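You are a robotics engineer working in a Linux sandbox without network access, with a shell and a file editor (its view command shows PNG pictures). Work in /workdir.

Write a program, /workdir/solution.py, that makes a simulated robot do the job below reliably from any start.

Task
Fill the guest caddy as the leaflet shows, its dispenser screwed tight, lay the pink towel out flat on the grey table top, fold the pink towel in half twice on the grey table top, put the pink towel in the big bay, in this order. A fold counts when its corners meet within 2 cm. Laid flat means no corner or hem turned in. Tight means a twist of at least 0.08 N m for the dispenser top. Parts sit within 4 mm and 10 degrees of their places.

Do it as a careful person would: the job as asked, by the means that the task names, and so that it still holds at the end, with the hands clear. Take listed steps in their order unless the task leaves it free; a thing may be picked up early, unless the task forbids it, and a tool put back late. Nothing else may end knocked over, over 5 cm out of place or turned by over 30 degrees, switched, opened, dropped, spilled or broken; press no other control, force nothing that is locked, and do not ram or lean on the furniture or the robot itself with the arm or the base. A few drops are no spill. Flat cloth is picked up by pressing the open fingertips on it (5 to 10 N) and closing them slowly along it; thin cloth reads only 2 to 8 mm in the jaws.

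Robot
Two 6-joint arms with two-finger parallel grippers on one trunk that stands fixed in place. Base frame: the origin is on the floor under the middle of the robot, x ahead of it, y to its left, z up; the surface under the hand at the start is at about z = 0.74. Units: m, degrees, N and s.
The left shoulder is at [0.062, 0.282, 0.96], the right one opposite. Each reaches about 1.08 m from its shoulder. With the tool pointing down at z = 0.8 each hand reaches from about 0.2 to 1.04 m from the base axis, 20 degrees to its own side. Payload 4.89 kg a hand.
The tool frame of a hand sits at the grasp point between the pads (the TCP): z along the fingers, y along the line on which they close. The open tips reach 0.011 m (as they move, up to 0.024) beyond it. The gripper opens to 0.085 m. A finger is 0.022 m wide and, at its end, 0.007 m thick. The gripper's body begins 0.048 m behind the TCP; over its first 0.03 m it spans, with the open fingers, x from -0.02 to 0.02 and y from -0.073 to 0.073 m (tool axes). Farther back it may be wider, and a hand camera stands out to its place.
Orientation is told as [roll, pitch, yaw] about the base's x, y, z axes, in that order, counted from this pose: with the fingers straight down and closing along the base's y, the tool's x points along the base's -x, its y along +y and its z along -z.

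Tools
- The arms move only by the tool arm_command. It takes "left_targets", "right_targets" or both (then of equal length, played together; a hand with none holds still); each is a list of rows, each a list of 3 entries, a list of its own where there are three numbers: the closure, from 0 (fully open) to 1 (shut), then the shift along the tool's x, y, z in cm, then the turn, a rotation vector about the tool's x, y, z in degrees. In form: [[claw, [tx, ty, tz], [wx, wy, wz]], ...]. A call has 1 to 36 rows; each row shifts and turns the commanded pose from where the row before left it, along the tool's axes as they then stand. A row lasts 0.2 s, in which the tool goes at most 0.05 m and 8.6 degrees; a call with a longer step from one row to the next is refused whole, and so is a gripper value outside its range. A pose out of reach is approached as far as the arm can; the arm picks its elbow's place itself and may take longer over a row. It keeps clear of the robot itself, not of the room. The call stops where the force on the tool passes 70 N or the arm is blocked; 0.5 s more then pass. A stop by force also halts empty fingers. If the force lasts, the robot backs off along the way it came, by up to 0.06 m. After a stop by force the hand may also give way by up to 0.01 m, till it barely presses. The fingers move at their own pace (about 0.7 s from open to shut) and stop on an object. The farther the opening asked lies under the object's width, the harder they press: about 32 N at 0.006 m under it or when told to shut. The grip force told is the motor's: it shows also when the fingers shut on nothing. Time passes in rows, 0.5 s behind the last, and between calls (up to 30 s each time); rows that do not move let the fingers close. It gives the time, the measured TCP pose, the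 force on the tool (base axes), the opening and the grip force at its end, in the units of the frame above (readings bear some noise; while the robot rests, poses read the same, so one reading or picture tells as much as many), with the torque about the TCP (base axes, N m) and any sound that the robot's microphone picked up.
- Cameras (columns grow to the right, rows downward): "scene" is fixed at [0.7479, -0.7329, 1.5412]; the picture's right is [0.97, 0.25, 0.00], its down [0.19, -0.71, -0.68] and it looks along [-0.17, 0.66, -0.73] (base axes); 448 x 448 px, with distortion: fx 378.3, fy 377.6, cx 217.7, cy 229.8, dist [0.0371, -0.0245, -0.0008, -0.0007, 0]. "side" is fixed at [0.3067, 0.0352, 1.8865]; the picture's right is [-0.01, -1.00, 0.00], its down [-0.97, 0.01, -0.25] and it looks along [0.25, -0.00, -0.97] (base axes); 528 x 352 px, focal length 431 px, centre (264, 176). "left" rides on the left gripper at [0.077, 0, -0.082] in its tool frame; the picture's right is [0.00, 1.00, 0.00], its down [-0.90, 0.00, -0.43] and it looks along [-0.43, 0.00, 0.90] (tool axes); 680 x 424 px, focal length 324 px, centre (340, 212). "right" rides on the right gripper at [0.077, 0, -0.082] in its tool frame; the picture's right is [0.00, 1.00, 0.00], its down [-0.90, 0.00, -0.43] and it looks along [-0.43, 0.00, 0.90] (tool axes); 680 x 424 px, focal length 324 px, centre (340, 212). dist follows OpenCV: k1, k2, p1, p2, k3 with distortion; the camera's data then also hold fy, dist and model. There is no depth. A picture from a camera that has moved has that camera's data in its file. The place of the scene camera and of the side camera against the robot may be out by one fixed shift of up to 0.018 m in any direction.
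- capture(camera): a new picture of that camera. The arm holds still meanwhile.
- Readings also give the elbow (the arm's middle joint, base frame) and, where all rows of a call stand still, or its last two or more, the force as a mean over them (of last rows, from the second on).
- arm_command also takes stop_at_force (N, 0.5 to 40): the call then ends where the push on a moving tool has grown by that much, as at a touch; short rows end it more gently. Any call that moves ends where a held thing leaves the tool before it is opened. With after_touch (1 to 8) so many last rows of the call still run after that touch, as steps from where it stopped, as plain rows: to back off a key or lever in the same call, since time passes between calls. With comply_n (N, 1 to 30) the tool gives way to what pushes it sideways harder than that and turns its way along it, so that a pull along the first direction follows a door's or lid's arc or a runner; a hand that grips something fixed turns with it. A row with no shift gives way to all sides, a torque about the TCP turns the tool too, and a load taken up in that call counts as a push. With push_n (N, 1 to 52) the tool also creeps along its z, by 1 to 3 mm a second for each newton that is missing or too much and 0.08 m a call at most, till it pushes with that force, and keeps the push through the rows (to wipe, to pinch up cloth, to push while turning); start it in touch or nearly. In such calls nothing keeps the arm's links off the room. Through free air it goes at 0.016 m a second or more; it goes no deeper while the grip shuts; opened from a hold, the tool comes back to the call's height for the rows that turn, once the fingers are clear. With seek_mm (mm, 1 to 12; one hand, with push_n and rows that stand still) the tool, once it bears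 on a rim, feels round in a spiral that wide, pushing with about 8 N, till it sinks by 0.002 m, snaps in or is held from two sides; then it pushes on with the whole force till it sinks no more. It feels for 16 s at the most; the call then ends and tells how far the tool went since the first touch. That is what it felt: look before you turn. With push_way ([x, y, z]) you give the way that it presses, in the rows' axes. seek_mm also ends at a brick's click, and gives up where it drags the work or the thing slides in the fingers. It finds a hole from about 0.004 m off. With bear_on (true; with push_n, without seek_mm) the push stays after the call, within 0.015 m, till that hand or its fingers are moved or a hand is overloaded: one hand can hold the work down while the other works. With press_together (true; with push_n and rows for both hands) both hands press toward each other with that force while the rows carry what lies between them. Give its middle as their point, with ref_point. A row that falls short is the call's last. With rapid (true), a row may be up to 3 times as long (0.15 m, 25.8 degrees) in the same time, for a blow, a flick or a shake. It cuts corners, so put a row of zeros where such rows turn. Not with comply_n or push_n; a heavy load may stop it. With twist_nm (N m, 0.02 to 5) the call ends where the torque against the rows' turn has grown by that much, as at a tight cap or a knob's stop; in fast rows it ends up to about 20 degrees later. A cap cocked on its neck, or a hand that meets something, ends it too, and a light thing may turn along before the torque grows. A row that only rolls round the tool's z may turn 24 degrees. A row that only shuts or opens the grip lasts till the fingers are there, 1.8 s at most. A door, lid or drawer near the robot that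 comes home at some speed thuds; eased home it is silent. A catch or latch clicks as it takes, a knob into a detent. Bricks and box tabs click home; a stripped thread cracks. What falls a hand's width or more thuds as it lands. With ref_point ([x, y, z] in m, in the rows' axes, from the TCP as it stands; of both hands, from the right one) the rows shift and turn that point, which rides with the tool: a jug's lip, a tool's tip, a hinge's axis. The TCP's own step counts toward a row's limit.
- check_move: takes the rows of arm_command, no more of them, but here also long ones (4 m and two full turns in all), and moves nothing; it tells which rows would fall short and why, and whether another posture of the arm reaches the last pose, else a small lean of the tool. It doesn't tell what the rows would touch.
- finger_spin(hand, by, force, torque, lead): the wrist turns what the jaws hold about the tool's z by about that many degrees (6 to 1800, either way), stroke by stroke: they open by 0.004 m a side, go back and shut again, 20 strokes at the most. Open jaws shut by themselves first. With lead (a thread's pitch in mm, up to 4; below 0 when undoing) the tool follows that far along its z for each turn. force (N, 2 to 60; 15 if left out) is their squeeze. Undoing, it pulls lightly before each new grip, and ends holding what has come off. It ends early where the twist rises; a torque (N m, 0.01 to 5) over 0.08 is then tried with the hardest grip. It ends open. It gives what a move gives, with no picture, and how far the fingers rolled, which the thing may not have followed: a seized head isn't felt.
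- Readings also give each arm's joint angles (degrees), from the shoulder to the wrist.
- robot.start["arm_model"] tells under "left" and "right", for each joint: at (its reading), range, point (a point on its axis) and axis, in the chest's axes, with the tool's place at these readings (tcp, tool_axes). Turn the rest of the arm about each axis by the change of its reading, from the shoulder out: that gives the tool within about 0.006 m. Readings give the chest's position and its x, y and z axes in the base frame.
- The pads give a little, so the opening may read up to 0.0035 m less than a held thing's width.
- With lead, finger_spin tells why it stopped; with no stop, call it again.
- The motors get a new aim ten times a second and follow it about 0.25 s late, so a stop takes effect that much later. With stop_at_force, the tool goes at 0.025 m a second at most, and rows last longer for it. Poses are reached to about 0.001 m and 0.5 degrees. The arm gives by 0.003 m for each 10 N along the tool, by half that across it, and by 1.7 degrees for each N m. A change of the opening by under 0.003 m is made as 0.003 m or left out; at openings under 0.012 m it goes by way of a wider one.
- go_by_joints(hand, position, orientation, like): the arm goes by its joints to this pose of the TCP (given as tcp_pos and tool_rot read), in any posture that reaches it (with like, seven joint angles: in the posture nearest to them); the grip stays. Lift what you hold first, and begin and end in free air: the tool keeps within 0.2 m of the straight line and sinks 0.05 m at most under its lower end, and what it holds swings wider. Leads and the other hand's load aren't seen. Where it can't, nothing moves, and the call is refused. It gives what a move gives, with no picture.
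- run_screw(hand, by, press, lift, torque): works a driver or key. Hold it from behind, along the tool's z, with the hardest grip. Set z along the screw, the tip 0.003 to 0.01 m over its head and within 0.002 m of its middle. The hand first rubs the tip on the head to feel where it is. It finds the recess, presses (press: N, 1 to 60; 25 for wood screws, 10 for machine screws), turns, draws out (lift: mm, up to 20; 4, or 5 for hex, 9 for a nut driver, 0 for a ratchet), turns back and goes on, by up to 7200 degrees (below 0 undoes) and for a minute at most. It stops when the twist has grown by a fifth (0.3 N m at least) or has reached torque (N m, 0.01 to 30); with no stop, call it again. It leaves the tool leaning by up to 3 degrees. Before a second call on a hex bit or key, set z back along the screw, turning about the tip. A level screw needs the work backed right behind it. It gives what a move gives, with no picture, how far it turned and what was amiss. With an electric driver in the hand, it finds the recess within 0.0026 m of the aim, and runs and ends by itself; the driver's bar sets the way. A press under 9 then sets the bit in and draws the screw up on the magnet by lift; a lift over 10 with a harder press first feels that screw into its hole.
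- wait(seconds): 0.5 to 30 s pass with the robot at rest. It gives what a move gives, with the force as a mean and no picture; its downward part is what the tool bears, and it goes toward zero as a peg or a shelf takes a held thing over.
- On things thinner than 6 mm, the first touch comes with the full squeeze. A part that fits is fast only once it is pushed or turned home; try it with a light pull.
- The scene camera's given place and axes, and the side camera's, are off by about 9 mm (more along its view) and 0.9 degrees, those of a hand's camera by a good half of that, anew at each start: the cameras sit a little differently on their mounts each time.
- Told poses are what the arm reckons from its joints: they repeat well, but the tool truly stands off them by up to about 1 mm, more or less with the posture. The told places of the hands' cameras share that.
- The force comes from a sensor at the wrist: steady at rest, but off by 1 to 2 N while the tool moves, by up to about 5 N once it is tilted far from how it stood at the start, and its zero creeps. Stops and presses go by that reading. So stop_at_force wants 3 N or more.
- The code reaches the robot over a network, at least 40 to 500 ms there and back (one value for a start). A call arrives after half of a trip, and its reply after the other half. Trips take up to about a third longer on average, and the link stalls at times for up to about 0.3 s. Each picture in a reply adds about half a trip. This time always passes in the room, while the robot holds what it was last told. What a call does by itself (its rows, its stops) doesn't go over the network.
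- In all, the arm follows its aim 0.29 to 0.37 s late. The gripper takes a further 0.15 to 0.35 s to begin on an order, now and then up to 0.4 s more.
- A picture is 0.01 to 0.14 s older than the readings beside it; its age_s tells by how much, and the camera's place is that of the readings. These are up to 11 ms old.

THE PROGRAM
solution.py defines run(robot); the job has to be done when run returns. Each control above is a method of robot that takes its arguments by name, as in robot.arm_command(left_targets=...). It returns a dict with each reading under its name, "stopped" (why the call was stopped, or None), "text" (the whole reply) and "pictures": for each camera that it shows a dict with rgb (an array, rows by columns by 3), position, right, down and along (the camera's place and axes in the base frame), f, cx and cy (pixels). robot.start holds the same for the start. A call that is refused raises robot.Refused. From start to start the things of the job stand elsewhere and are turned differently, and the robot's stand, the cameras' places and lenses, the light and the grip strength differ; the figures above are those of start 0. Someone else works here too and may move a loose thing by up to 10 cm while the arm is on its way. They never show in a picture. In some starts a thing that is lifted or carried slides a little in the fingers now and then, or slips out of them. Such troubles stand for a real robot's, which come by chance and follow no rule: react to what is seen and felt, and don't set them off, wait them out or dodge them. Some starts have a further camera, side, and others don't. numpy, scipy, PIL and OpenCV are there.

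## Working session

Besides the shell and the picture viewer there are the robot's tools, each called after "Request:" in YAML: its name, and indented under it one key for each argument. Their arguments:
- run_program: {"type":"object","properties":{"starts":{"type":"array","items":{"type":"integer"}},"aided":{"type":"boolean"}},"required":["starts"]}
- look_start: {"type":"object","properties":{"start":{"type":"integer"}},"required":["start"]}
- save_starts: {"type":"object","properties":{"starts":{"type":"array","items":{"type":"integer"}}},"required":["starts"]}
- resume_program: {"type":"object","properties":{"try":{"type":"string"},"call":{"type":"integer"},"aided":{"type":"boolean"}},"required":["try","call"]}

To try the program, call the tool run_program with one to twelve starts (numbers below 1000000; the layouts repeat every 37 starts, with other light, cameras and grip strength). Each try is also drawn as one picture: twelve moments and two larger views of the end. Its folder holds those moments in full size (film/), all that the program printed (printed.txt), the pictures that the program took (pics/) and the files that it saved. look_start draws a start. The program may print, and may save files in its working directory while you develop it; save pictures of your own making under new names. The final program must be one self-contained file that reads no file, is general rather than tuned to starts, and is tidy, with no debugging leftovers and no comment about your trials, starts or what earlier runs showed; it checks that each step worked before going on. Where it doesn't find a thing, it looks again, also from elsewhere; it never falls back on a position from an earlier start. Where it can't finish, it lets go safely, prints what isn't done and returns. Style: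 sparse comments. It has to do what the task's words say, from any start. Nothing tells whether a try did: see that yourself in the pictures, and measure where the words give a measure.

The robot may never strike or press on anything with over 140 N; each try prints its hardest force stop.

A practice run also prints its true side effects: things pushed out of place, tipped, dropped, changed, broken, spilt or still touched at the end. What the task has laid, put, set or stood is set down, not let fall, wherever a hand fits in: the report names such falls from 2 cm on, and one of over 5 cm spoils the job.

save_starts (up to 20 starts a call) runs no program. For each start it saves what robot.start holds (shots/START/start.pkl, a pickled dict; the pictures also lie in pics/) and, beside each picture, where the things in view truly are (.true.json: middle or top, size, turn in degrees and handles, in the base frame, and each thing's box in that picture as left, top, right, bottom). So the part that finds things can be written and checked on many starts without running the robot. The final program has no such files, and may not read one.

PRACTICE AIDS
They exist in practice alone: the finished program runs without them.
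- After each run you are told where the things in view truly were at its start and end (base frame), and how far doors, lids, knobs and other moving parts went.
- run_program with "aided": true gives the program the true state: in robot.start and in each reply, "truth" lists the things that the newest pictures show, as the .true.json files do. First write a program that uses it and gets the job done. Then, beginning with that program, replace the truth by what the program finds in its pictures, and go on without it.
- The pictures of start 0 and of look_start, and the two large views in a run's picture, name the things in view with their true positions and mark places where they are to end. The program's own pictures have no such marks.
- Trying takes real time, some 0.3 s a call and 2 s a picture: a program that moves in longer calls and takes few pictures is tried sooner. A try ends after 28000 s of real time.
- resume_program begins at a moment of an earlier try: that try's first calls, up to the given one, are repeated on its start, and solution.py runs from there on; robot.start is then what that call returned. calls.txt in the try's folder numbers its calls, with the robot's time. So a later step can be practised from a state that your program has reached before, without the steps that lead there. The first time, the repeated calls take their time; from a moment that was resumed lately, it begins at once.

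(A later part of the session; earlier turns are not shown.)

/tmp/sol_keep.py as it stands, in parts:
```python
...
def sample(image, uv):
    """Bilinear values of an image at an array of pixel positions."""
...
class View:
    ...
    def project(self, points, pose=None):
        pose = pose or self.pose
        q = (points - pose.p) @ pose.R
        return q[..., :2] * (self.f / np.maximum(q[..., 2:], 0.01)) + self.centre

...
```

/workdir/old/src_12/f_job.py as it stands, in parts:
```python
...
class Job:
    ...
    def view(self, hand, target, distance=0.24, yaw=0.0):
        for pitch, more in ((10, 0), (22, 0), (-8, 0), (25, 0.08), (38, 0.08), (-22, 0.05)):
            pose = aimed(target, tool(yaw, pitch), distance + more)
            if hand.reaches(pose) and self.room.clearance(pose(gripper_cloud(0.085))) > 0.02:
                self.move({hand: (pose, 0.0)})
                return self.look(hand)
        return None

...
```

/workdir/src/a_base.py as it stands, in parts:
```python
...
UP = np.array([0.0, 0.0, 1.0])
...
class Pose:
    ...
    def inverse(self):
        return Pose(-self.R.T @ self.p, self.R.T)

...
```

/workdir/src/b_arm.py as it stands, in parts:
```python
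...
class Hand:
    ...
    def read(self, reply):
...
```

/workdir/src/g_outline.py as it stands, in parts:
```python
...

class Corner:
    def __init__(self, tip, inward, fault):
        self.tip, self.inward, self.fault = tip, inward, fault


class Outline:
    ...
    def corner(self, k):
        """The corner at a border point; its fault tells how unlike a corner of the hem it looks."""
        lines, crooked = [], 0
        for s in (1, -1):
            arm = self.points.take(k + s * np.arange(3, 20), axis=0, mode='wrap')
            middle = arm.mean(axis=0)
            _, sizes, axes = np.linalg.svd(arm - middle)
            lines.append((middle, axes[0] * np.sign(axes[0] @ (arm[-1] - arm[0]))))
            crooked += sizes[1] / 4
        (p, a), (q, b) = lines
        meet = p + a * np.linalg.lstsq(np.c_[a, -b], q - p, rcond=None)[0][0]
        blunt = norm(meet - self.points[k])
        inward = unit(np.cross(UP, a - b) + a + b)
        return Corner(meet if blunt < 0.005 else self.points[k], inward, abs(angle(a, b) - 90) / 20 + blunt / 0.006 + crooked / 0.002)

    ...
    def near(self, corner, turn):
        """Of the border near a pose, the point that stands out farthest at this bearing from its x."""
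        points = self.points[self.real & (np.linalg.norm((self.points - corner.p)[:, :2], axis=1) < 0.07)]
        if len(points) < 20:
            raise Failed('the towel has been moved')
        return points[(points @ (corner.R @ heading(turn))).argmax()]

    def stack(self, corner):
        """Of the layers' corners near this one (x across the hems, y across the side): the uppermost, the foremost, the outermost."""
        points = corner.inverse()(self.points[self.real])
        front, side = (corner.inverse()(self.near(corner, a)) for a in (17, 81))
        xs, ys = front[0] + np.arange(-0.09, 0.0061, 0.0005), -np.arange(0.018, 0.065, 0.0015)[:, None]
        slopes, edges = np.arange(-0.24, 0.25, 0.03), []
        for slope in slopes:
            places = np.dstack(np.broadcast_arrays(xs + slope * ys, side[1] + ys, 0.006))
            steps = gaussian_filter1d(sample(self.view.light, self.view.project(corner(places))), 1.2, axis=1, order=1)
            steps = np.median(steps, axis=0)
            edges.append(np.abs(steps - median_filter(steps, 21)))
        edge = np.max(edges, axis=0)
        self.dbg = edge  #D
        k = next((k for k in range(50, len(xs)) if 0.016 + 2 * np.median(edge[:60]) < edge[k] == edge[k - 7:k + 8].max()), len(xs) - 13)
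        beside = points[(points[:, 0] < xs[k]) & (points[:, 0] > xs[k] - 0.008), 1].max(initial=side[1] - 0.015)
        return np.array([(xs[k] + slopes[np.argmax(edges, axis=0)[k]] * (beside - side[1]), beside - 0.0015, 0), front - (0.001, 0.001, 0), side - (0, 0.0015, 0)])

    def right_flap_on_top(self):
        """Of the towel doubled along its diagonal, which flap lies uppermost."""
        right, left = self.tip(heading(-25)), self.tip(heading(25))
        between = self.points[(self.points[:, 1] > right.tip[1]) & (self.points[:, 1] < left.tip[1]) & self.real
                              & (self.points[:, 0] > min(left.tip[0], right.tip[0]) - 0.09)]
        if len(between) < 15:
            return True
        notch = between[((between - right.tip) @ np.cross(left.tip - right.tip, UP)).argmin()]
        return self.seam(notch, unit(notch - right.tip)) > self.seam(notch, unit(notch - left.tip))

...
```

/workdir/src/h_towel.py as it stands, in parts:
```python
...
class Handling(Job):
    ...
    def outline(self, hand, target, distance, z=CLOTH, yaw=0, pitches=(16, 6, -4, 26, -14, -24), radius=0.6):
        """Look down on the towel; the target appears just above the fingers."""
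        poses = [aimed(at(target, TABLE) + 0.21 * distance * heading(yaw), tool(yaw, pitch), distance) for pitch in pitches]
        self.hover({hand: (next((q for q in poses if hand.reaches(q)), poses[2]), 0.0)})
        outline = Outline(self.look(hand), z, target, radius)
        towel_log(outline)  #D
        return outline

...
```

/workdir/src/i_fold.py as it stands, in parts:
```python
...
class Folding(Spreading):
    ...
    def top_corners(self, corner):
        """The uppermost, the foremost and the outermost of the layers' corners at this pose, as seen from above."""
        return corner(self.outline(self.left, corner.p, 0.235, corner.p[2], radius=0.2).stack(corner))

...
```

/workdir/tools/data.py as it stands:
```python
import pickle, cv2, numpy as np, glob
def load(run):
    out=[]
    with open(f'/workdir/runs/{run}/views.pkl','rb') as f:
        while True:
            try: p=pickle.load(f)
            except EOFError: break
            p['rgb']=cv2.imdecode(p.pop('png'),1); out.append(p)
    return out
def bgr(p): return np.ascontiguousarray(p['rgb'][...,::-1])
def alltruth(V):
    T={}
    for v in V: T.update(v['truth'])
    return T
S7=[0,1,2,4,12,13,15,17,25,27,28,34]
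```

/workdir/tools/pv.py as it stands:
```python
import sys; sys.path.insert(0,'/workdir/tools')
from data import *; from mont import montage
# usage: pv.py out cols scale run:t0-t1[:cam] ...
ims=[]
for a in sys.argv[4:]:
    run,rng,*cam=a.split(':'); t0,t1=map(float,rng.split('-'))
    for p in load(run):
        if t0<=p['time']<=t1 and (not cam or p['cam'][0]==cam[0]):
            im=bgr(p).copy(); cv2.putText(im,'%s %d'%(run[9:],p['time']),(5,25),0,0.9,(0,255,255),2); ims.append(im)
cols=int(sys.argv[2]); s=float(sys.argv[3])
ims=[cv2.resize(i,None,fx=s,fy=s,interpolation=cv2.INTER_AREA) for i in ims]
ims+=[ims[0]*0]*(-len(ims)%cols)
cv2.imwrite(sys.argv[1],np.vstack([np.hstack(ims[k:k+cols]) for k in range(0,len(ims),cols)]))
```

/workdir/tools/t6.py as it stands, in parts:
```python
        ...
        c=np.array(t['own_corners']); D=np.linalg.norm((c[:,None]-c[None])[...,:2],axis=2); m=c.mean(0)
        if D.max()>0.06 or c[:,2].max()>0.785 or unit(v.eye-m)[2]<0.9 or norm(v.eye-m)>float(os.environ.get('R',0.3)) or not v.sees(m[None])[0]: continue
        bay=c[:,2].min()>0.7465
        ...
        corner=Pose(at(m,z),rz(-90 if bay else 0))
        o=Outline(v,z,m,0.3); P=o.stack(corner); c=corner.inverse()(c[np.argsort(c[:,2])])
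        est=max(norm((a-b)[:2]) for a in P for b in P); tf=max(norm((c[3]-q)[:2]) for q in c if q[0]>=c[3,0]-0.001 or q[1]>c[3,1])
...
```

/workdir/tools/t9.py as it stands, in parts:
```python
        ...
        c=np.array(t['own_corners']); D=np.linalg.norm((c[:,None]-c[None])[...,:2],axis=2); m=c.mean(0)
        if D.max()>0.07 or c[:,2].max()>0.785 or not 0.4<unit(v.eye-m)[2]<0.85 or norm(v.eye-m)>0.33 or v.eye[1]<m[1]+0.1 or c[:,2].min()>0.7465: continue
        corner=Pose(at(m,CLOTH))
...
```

Request:
resume_program:
  try: "026_start70"
  call: 124
  aided: true

```text
start 70: the program ran to its end; ended at 375 s after 50 calls; force stops 0; side effects: none; picture: runs/033_start70/film.png
truly, at the start (base frame, m): square dispenser bottle middle [0.522, -0.487, 0.794], turned 77.0 degrees; round guest jar middle [0.616, -0.445, 0.779], turned 93.0 degrees; wooden jar lid middle [0.616, -0.355, 0.763], turned 93.0 degrees; oblong soap holder middle [0.793, -0.347, 0.757], turned 65.0 degrees; yellow guest soap middle [0.698, -0.464, 0.764], turned -96.0 degrees; dispenser top middle [0.43, -0.325, 0.762], turned -155.0 degrees; pink towel middle [0.618, -0.184, 0.759], its own corners [[0.652, -0.306, 0.745], [0.736, -0.185, 0.743], [0.746, -0.079, 0.744], [0.601, -0.272, 0.794]], 32% lying open; grey table top top [0.795, -0.05, 0.74], turned -90.0 degrees; big bay top [0.595, 0.186, 0.746], turned -90.0 degrees; guest caddy middle [0.595, 0.23, 0.755], turned -90.0 degrees; guest set board middle [0.608, -0.401, 0.782], turned -87.0 degrees; caddy leaflet middle [0.907, -0.043, 0.873], turned -77.0 degrees
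truly, at the end (base frame, m): square dispenser bottle middle [0.514, -0.51, 0.794], turned 73.0 degrees; round guest jar middle [0.61, -0.474, 0.779], turned 90.0 degrees; wooden jar lid middle [0.615, -0.385, 0.763], turned 90.0 degrees; oblong soap holder middle [0.79, -0.377, 0.757], turned 75.0 degrees; yellow guest soap middle [0.691, -0.496, 0.764], turned -98.0 degrees; dispenser top middle [0.444, -0.33, 0.753], turned -32.0 degrees; pink towel middle [0.59, 0.225, 0.761], its own corners [[0.687, 0.165, 0.76], [0.687, 0.172, 0.754], [0.674, 0.154, 0.75], [0.643, 0.165, 0.767]], 24% lying open; grey table top top [0.795, -0.05, 0.74], turned -90.0 degrees; big bay top [0.596, 0.219, 0.746], turned -90.0 degrees; guest caddy middle [0.596, 0.263, 0.755], turned -90.0 degrees; caddy leaflet middle [0.907, -0.043, 0.873], turned -77.0 degrees; guest set board middle [0.605, -0.43, 0.782], turned -90.0 degrees; blue t-shirt middle [0.783, -0.656, 0.772], its own corners (two of the hem, then the upper outer ends) [[0.704, -0.66, 0.741], [0.776, -0.652, 0.741], [0.832, -0.754, 0.741], [0.728, -0.579, 0.741]], the middle of its top edge [0.867, -0.679, 0.745], 21% lying open
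```

```bash
cd /workdir; grep -v " O \|stowed\|pic" runs/033_start70/log.txt | cut -c1-160; cat runs/033_start70/printed.txt
```

```text
 296   T [[0.688,0.166,0.761],[0.686,0.167,0.755],[0.674,0.135,0.749],[0.697,0.18,0.767]] 0.260 0.785 sides [0.006,0.035,0.054,0.018]
 299   T [[0.688,0.166,0.761],[0.686,0.167,0.755],[0.674,0.135,0.749],[0.697,0.18,0.767]] 0.260 0.785 sides [0.006,0.035,0.054,0.018]
 299 APART bay 0 56.351 [[-49.0,37.0],[1.0,10.0],[-46.0,37.0]] 0.019 TRUE adj 51 max 51
 304 jog l off [ 0.7 -0.3  2. ] yaw 0 F [-0.9,-0.3,2.1] gap 50.4 stopped in row 8 (left hand): the force on the tool changed by as much as was asked; the comman
 306 jog l off [ 0.3 35.6  1.9] yaw 0 F [-1.5,-1.6,1.0] gap 50.0 
 306   Tp [[0.685,0.174,0.765],[0.686,0.177,0.755],[0.674,0.161,0.748],[0.697,0.187,0.782]] 0.240 0.786 sides [0.01,0.021,0.049,0.025]
 310   T [[0.688,0.168,0.76],[0.688,0.171,0.754],[0.674,0.154,0.75],[0.699,0.183,0.766]] 0.250 0.784 sides [0.007,0.022,0.041,0.02]
 313   T [[0.688,0.168,0.76],[0.688,0.171,0.754],[0.674,0.154,0.75],[0.699,0.183,0.766]] 0.250 0.784 sides [0.007,0.022,0.041,0.02]
 313 APART bay 1 37.784 [[-11.0,12.0],[26.0,4.0],[21.0,8.0]] 0.017 TRUE adj 38 max 38
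 322 pinch 34 c3 l off [ -0.1  17.3 -11.3] yaw 0 F [0.2,-3.0,3.5] gap 6.0 
 322   at l [678.4,231.9,762.2]
 322   Tp [[0.69,0.173,0.76],[0.688,0.173,0.754],[0.674,0.154,0.75],[0.693,0.208,0.765]] 0.250 0.783 sides [0.006,0.024,0.059,0.035]
 324 carry l off [-0.3 -0.1 -1. ] yaw 0 F [-0.9,0.7,1.2] gap 5.6 
 324   Tp [[0.684,0.162,0.761],[0.688,0.172,0.752],[0.674,0.154,0.75],[0.691,0.195,0.762]] 0.240 0.786 sides [0.014,0.023,0.046,0.034]
 330   T [[0.684,0.161,0.76],[0.688,0.172,0.754],[0.674,0.154,0.75],[0.697,0.179,0.769]] 0.250 0.785 sides [0.013,0.023,0.039,0.024]
 333   T [[0.684,0.161,0.76],[0.688,0.172,0.754],[0.674,0.154,0.75],[0.697,0.179,0.769]] 0.250 0.785 sides [0.013,0.023,0.039,0.024]
 333 APART bay 2 34.504 [[-14.0,16.0],[20.0,12.0],[4.0,21.0]] 0.021 TRUE adj 34 max 34
 343 pinch 34 c3 l off [-15.3   0.8  -8.8] yaw -90 F [2.7,0.9,5.2] gap 6.4 
 343   at l [654.3,203.6,764.7]
 343   Tp [[0.684,0.165,0.766],[0.687,0.173,0.756],[0.674,0.154,0.75],[0.678,0.189,0.767]] 0.240 0.787 sides [0.013,0.024,0.039,0.025]
 345 carry l off [-1.1 -0.7 -1.8] yaw -90 F [-0.9,0.7,1.8] gap 5.6 
 345   Tp [[0.683,0.159,0.767],[0.687,0.171,0.756],[0.674,0.154,0.75],[0.665,0.168,0.768]] 0.230 0.787 sides [0.017,0.022,0.025,0.02]
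 353   T [[0.684,0.158,0.76],[0.687,0.171,0.755],[0.674,0.154,0.749],[0.671,0.166,0.766]] 0.240 0.788 sides [0.014,0.022,0.021,0.016]
 355   T [[0.684,0.158,0.76],[0.687,0.171,0.755],[0.674,0.154,0.749],[0.671,0.166,0.766]] 0.240 0.788 sides [0.014,0.022,0.021,0.016]
 355 APART bay 3 13.478 [[5.0,17.0],[16.0,8.0],[7.0,17.0]] 0.028 TRUE adj 21 max 21
 364 pinch 34 c0 l off [ 0.5 16.6 -9.8] yaw 0 F [-0.2,-1.6,1.8] gap 5.2 
 364   at l [677.3,227.0,763.8]
 364   Tp [[0.688,0.166,0.759],[0.687,0.172,0.754],[0.674,0.154,0.75],[0.65,0.191,0.772]] 0.240 0.806 sides [0.008,0.023,0.049,0.047]
 366 carry l off [-0.3  0.6 -0.7] yaw 0 F [-1.1,0.4,1.0] gap 5.2 
 366   Tp [[0.687,0.165,0.76],[0.687,0.172,0.754],[0.674,0.154,0.75],[0.638,0.173,0.776]] 0.230 0.805 sides [0.009,0.023,0.048,0.052]
 372   T [[0.687,0.165,0.76],[0.687,0.172,0.754],[0.674,0.154,0.75],[0.643,0.165,0.767]] 0.240 0.800 sides [0.009,0.023,0.037,0.045]
 375   T [[0.687,0.165,0.76],[0.687,0.172,0.754],[0.674,0.154,0.75],[0.643,0.165,0.767]] 0.240 0.800 sides [0.009,0.023,0.037,0.045]
 375 APART bay 4 16.648 [[9.0,-0.0],[15.0,-14.0],[6.0,-0.0]] 0.027 TRUE adj 44 max 45
```

```bash
cd /workdir; python - <<'E'
s=open('src/g_outline.py').read()
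a=s.index("    def stack(self, corner):"); b=s.index("    def right_flap_on_top")
new='''    def hem(self, corner, across, along):
        """The innermost edge on the cloth behind a corner, which faces the way across; returns a point on it and its direction."""
        xs, ys = np.arange(-0.09, 0.0061, 0.0005)[:, None], -np.arange(0.014, 0.061, 0.0015)[:, None, None]
        ways, edges = [along + slope * across for slope in np.arange(-0.24, 0.25, 0.03)], []
        for way in ways:
            light = sample(self.view.light, self.view.project(corner + xs * across + ys * way + 0.006 * UP))
            steps = np.median(gaussian_filter1d(light, 1.2, axis=1, order=1), axis=0)
            edges.append(np.abs(steps - median_filter(steps, 21)))
        edge = np.max(edges, axis=0)
        self.dbg = edge  #D
        k = next((k for k in range(50, len(xs)) if 0.016 + 2 * np.median(edge[:60]) < edge[k] == edge[k - 7:k + 8].max()), len(xs) - 13)
        return corner + xs[k] * across, ways[np.argmax(edges, axis=0)[k]]

    def stack(self, corner):
        """Of the layers' corners near this one (x across the hems, y across the side): the uppermost, the foremost, the outermost."""
        x, y, _ = corner.R.T
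        front, side = self.near(corner, 17), self.near(corner, 81)
        p, a = self.hem(front + (side - front) @ y * y, x, y)
        q, b = self.hem(p, y, x)
        return crossing(p, a, q, b) - 0.0015 * y, front - 0.001 * (x + y), side - 0.0015 * y

'''
s=s[:a]+new+s[b:]
s=s.replace("meet = p + a * np.linalg.lstsq(np.c_[a, -b], q - p, rcond=None)[0][0]","meet = crossing(p, a, q, b)")
s=s.replace('''class Corner:''','''def crossing(p, a, q, b):
    return p + a * np.linalg.lstsq(np.c_[a, -b], q - p, rcond=None)[0][0]


class Corner:''')
open('src/g_outline.py','w').write(s)
s=open('src/i_fold.py').read()
s=s.replace("return corner(self.outline(self.left, corner.p, 0.235, corner.p[2], radius=0.2).stack(corner))","return self.outline(self.left, corner.p, 0.235, corner.p[2], radius=0.2).stack(corner)")
open('src/i_fold.py','w').write(s)
s=open('tools/t6.py').read()
s=s.replace("P=o.stack(corner);","P=corner.inverse()(np.array(o.stack(corner)));")
s=s.replace("D.max()>0.06","D.max()>0.07")
open('tools/t6.py','w').write(s)
E
grep -n "crossing" src/*.py | head; cd tools; python t6.py 024 025 026 027 028 032 033 2>&1 | cut -c1-165
```

```text
src/g_outline.py:7:def crossing(p, a, q, b):
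src/g_outline.py:48:        meet = crossing(p, a, q, b)
src/g_outline.py:100:        return crossing(p, a, q, b) - 0.0015 * y, front - 0.001 * (x + y), side - 0.0015 * y
src/h_towel.py:82:            crossing = max(h.p[1], goal.p[1]) > self.room.caddy.p[1] - 0.02
src/h_towel.py:83:            paths[h] = [(at(q.p, max(q.p[2], level, TABLE + 0.23 * (crossing and q.p[1] > self.room.caddy.p[1] - 0.17))), q.R, claw)
start90 15 tab el 14 Terr [ 1. -4.] est 35 true 34 max 46 edge med 0.0019 ['0.005', '0.004', '0.004', '0.005', '0.005', '0.033', '0.006', '0.007', '0.046']
start90 17 tab el 17 Terr [26. 16.] est 62 true 35 max 46 edge med 0.0020 ['0.004', '0.005', '0.005', '0.006', '0.006', '0.008', '0.010', '0.012']
start0 58 tab el 16 Terr [1. 1.] est 21 true 22 max 22 edge med 0.0021 ['0.008', '0.007', '0.009', '0.010', '0.030', '0.016']
start0 61 tab el 15 Terr [0. 0.] est 33 true 17 max 32 edge med 0.0018 ['0.008', '0.008', '0.089', '0.021']
start0 64 tab el 16 Terr [1. 1.] est 22 true 21 max 21 edge med 0.0023 ['0.012', '0.010', '0.029']
start0 66 bay el 16 Terr [-5.  1.] est 29 true 23 max 23 edge med 0.0043 ['0.363']
start0 67 bay el 10 Terr [-2. -0.] est 29 true 23 max 23 edge med 0.0033 ['0.137']
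start0 68 bay el 20 Terr [ 1. -1.] est 33 true 23 max 23 edge med 0.0574 ['0.144', '0.137', '0.334']
start14 57 tab el 17 Terr [ 1. -0.] est 17 true 17 max 25 edge med 0.0027 ['0.008', '0.009', '0.007', '0.021']
start14 60 tab el 18 Terr [-0. -0.] est 17 true 17 max 17 edge med 0.0025 ['0.006', '0.011', '0.007', '0.028']
start14 62 bay el 21 Terr [-1.  1.] est 16 true 11 max 18 edge med 0.0039 ['0.008', '0.383']
start14 63 bay el 8 Terr [ 5. -1.] est 20 true 11 max 18 edge med 0.0041 ['0.193', '0.022']
start14 64 bay el 22 Terr [-1. -1.] est 15 true 11 max 18 edge med 0.0026 ['0.006', '0.005', '0.006', '0.006', '0.010', '0.010', '0.392']
start15 60 tab el 16 Terr [-1. -1.] est 21 true 22 max 28 edge med 0.0025 ['0.009', '0.142']
start15 63 tab el 17 Terr [-1. -1.] est 19 true 19 max 19 edge med 0.0022 ['0.005', '0.009', '0.008', '0.007', '0.140']
start15 66 tab el 16 Terr [-1. -1.] est 25 true 29 max 29 edge med 0.0030 ['0.006', '0.010', '0.010', '0.129']
start15 68 bay el 17 Terr [-1. -3.] est 33 true 27 max 33 edge med 0.0043 ['0.393']
start15 69 bay el 8 Terr [-0.  1.] est 27 true 27 max 33 edge med 0.0044 ['0.205']
start15 70 bay el 20 Terr [ 4. -1.] est 33 true 27 max 33 edge med 0.0047 ['0.196', '0.099', '0.103', '0.400']
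start17 71 tab el 17 Terr [ 1. -3.] est 17 true 20 max 21 edge med 0.0032 ['0.007', '0.008', '0.012', '0.067']
start17 73 bay el 19 Terr [  2. -11.] est 20 true 19 max 19 edge med 0.0045 ['0.010', '0.030', '0.309']
start17 74 bay el 9 Terr [-1.  3.] est 21 true 19 max 19 edge med 0.0046 ['0.182']
start17 75 bay el 21 Terr [-1.  3.] est 22 true 19 max 19 edge med 0.0036 ['0.116', '0.142', '0.010', '0.313']
start21 56 tab el 17 Terr [ 0. -1.] est 18 true 18 max 18 edge med 0.0028 ['0.007', '0.009', '0.009', '0.018']
start21 59 tab el 17 Terr [ 0. -3.] est 17 true 16 max 16 edge med 0.0029 ['0.007', '0.011', '0.010', '0.035', '0.018']
start21 61 bay el 20 Terr [ 3. -1.] est 9 true 3 max 15 edge med 0.0036 ['0.007', '0.007', '0.392']
start21 62 bay el 9 Terr [-1. -1.] est 2 true 3 max 15 edge med 0.0035 ['0.007', '0.008', '0.205']
start21 63 bay el 22 Terr [ 6. -2.] est 8 true 3 max 15 edge med 0.0039 ['0.107', '0.331']
start5 58 tab el 16 Terr [-1.  0.] est 35 true 34 max 34 edge med 0.0024 ['0.006', '0.007', '0.011', '0.135']
start70 1 bay el 6 Terr [-6. -2.] est 54 true 51 max 51 edge med 0.0022 ['0.005', '0.006', '0.008', '0.339']
start70 3 bay el 4 Terr [-4. -1.] est 38 true 38 max 38 edge med 0.0026 ['1.292', '0.005', '0.291']
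start70 5 bay el 4 Terr [-3. -2.] est 40 true 37 max 37 edge med 0.0026 ['0.313', '0.286']
start70 7 bay el 3 Terr [-4. -1.] est 39 true 37 max 37 edge med 0.0024 ['0.013', '0.007', '0.277']
start70 1 bay el 6 Terr [-7. -2.] est 56 true 51 max 51 edge med 0.0023 ['0.005', '0.006', '0.007', '0.336']
start70 3 bay el 4 Terr [-4. -1.] est 38 true 38 max 38 edge med 0.0027 ['1.571', '0.005', '0.267']
start70 5 bay el 3 Terr [-4.  2.] est 35 true 34 max 34 edge med 0.0021 ['0.006', '0.007', '0.309', '0.035']
start70 7 bay el 5 Terr [7. 2.] est 30 true 17 max 21 edge med 0.0037 ['0.012', '0.012', '0.031', '0.100', '0.022']
start70 9 bay el 8 Terr [ 0. 45.] est 17 true 45 max 45 edge med 0.0254 ['1.656', '0.155']
0.0027582811397333733 0.007534819231563617
```

```bash
cd /workdir; python tools/pv.py v/a.png 2 0.9 033_start70:329-380
```

```text
(no output)
```

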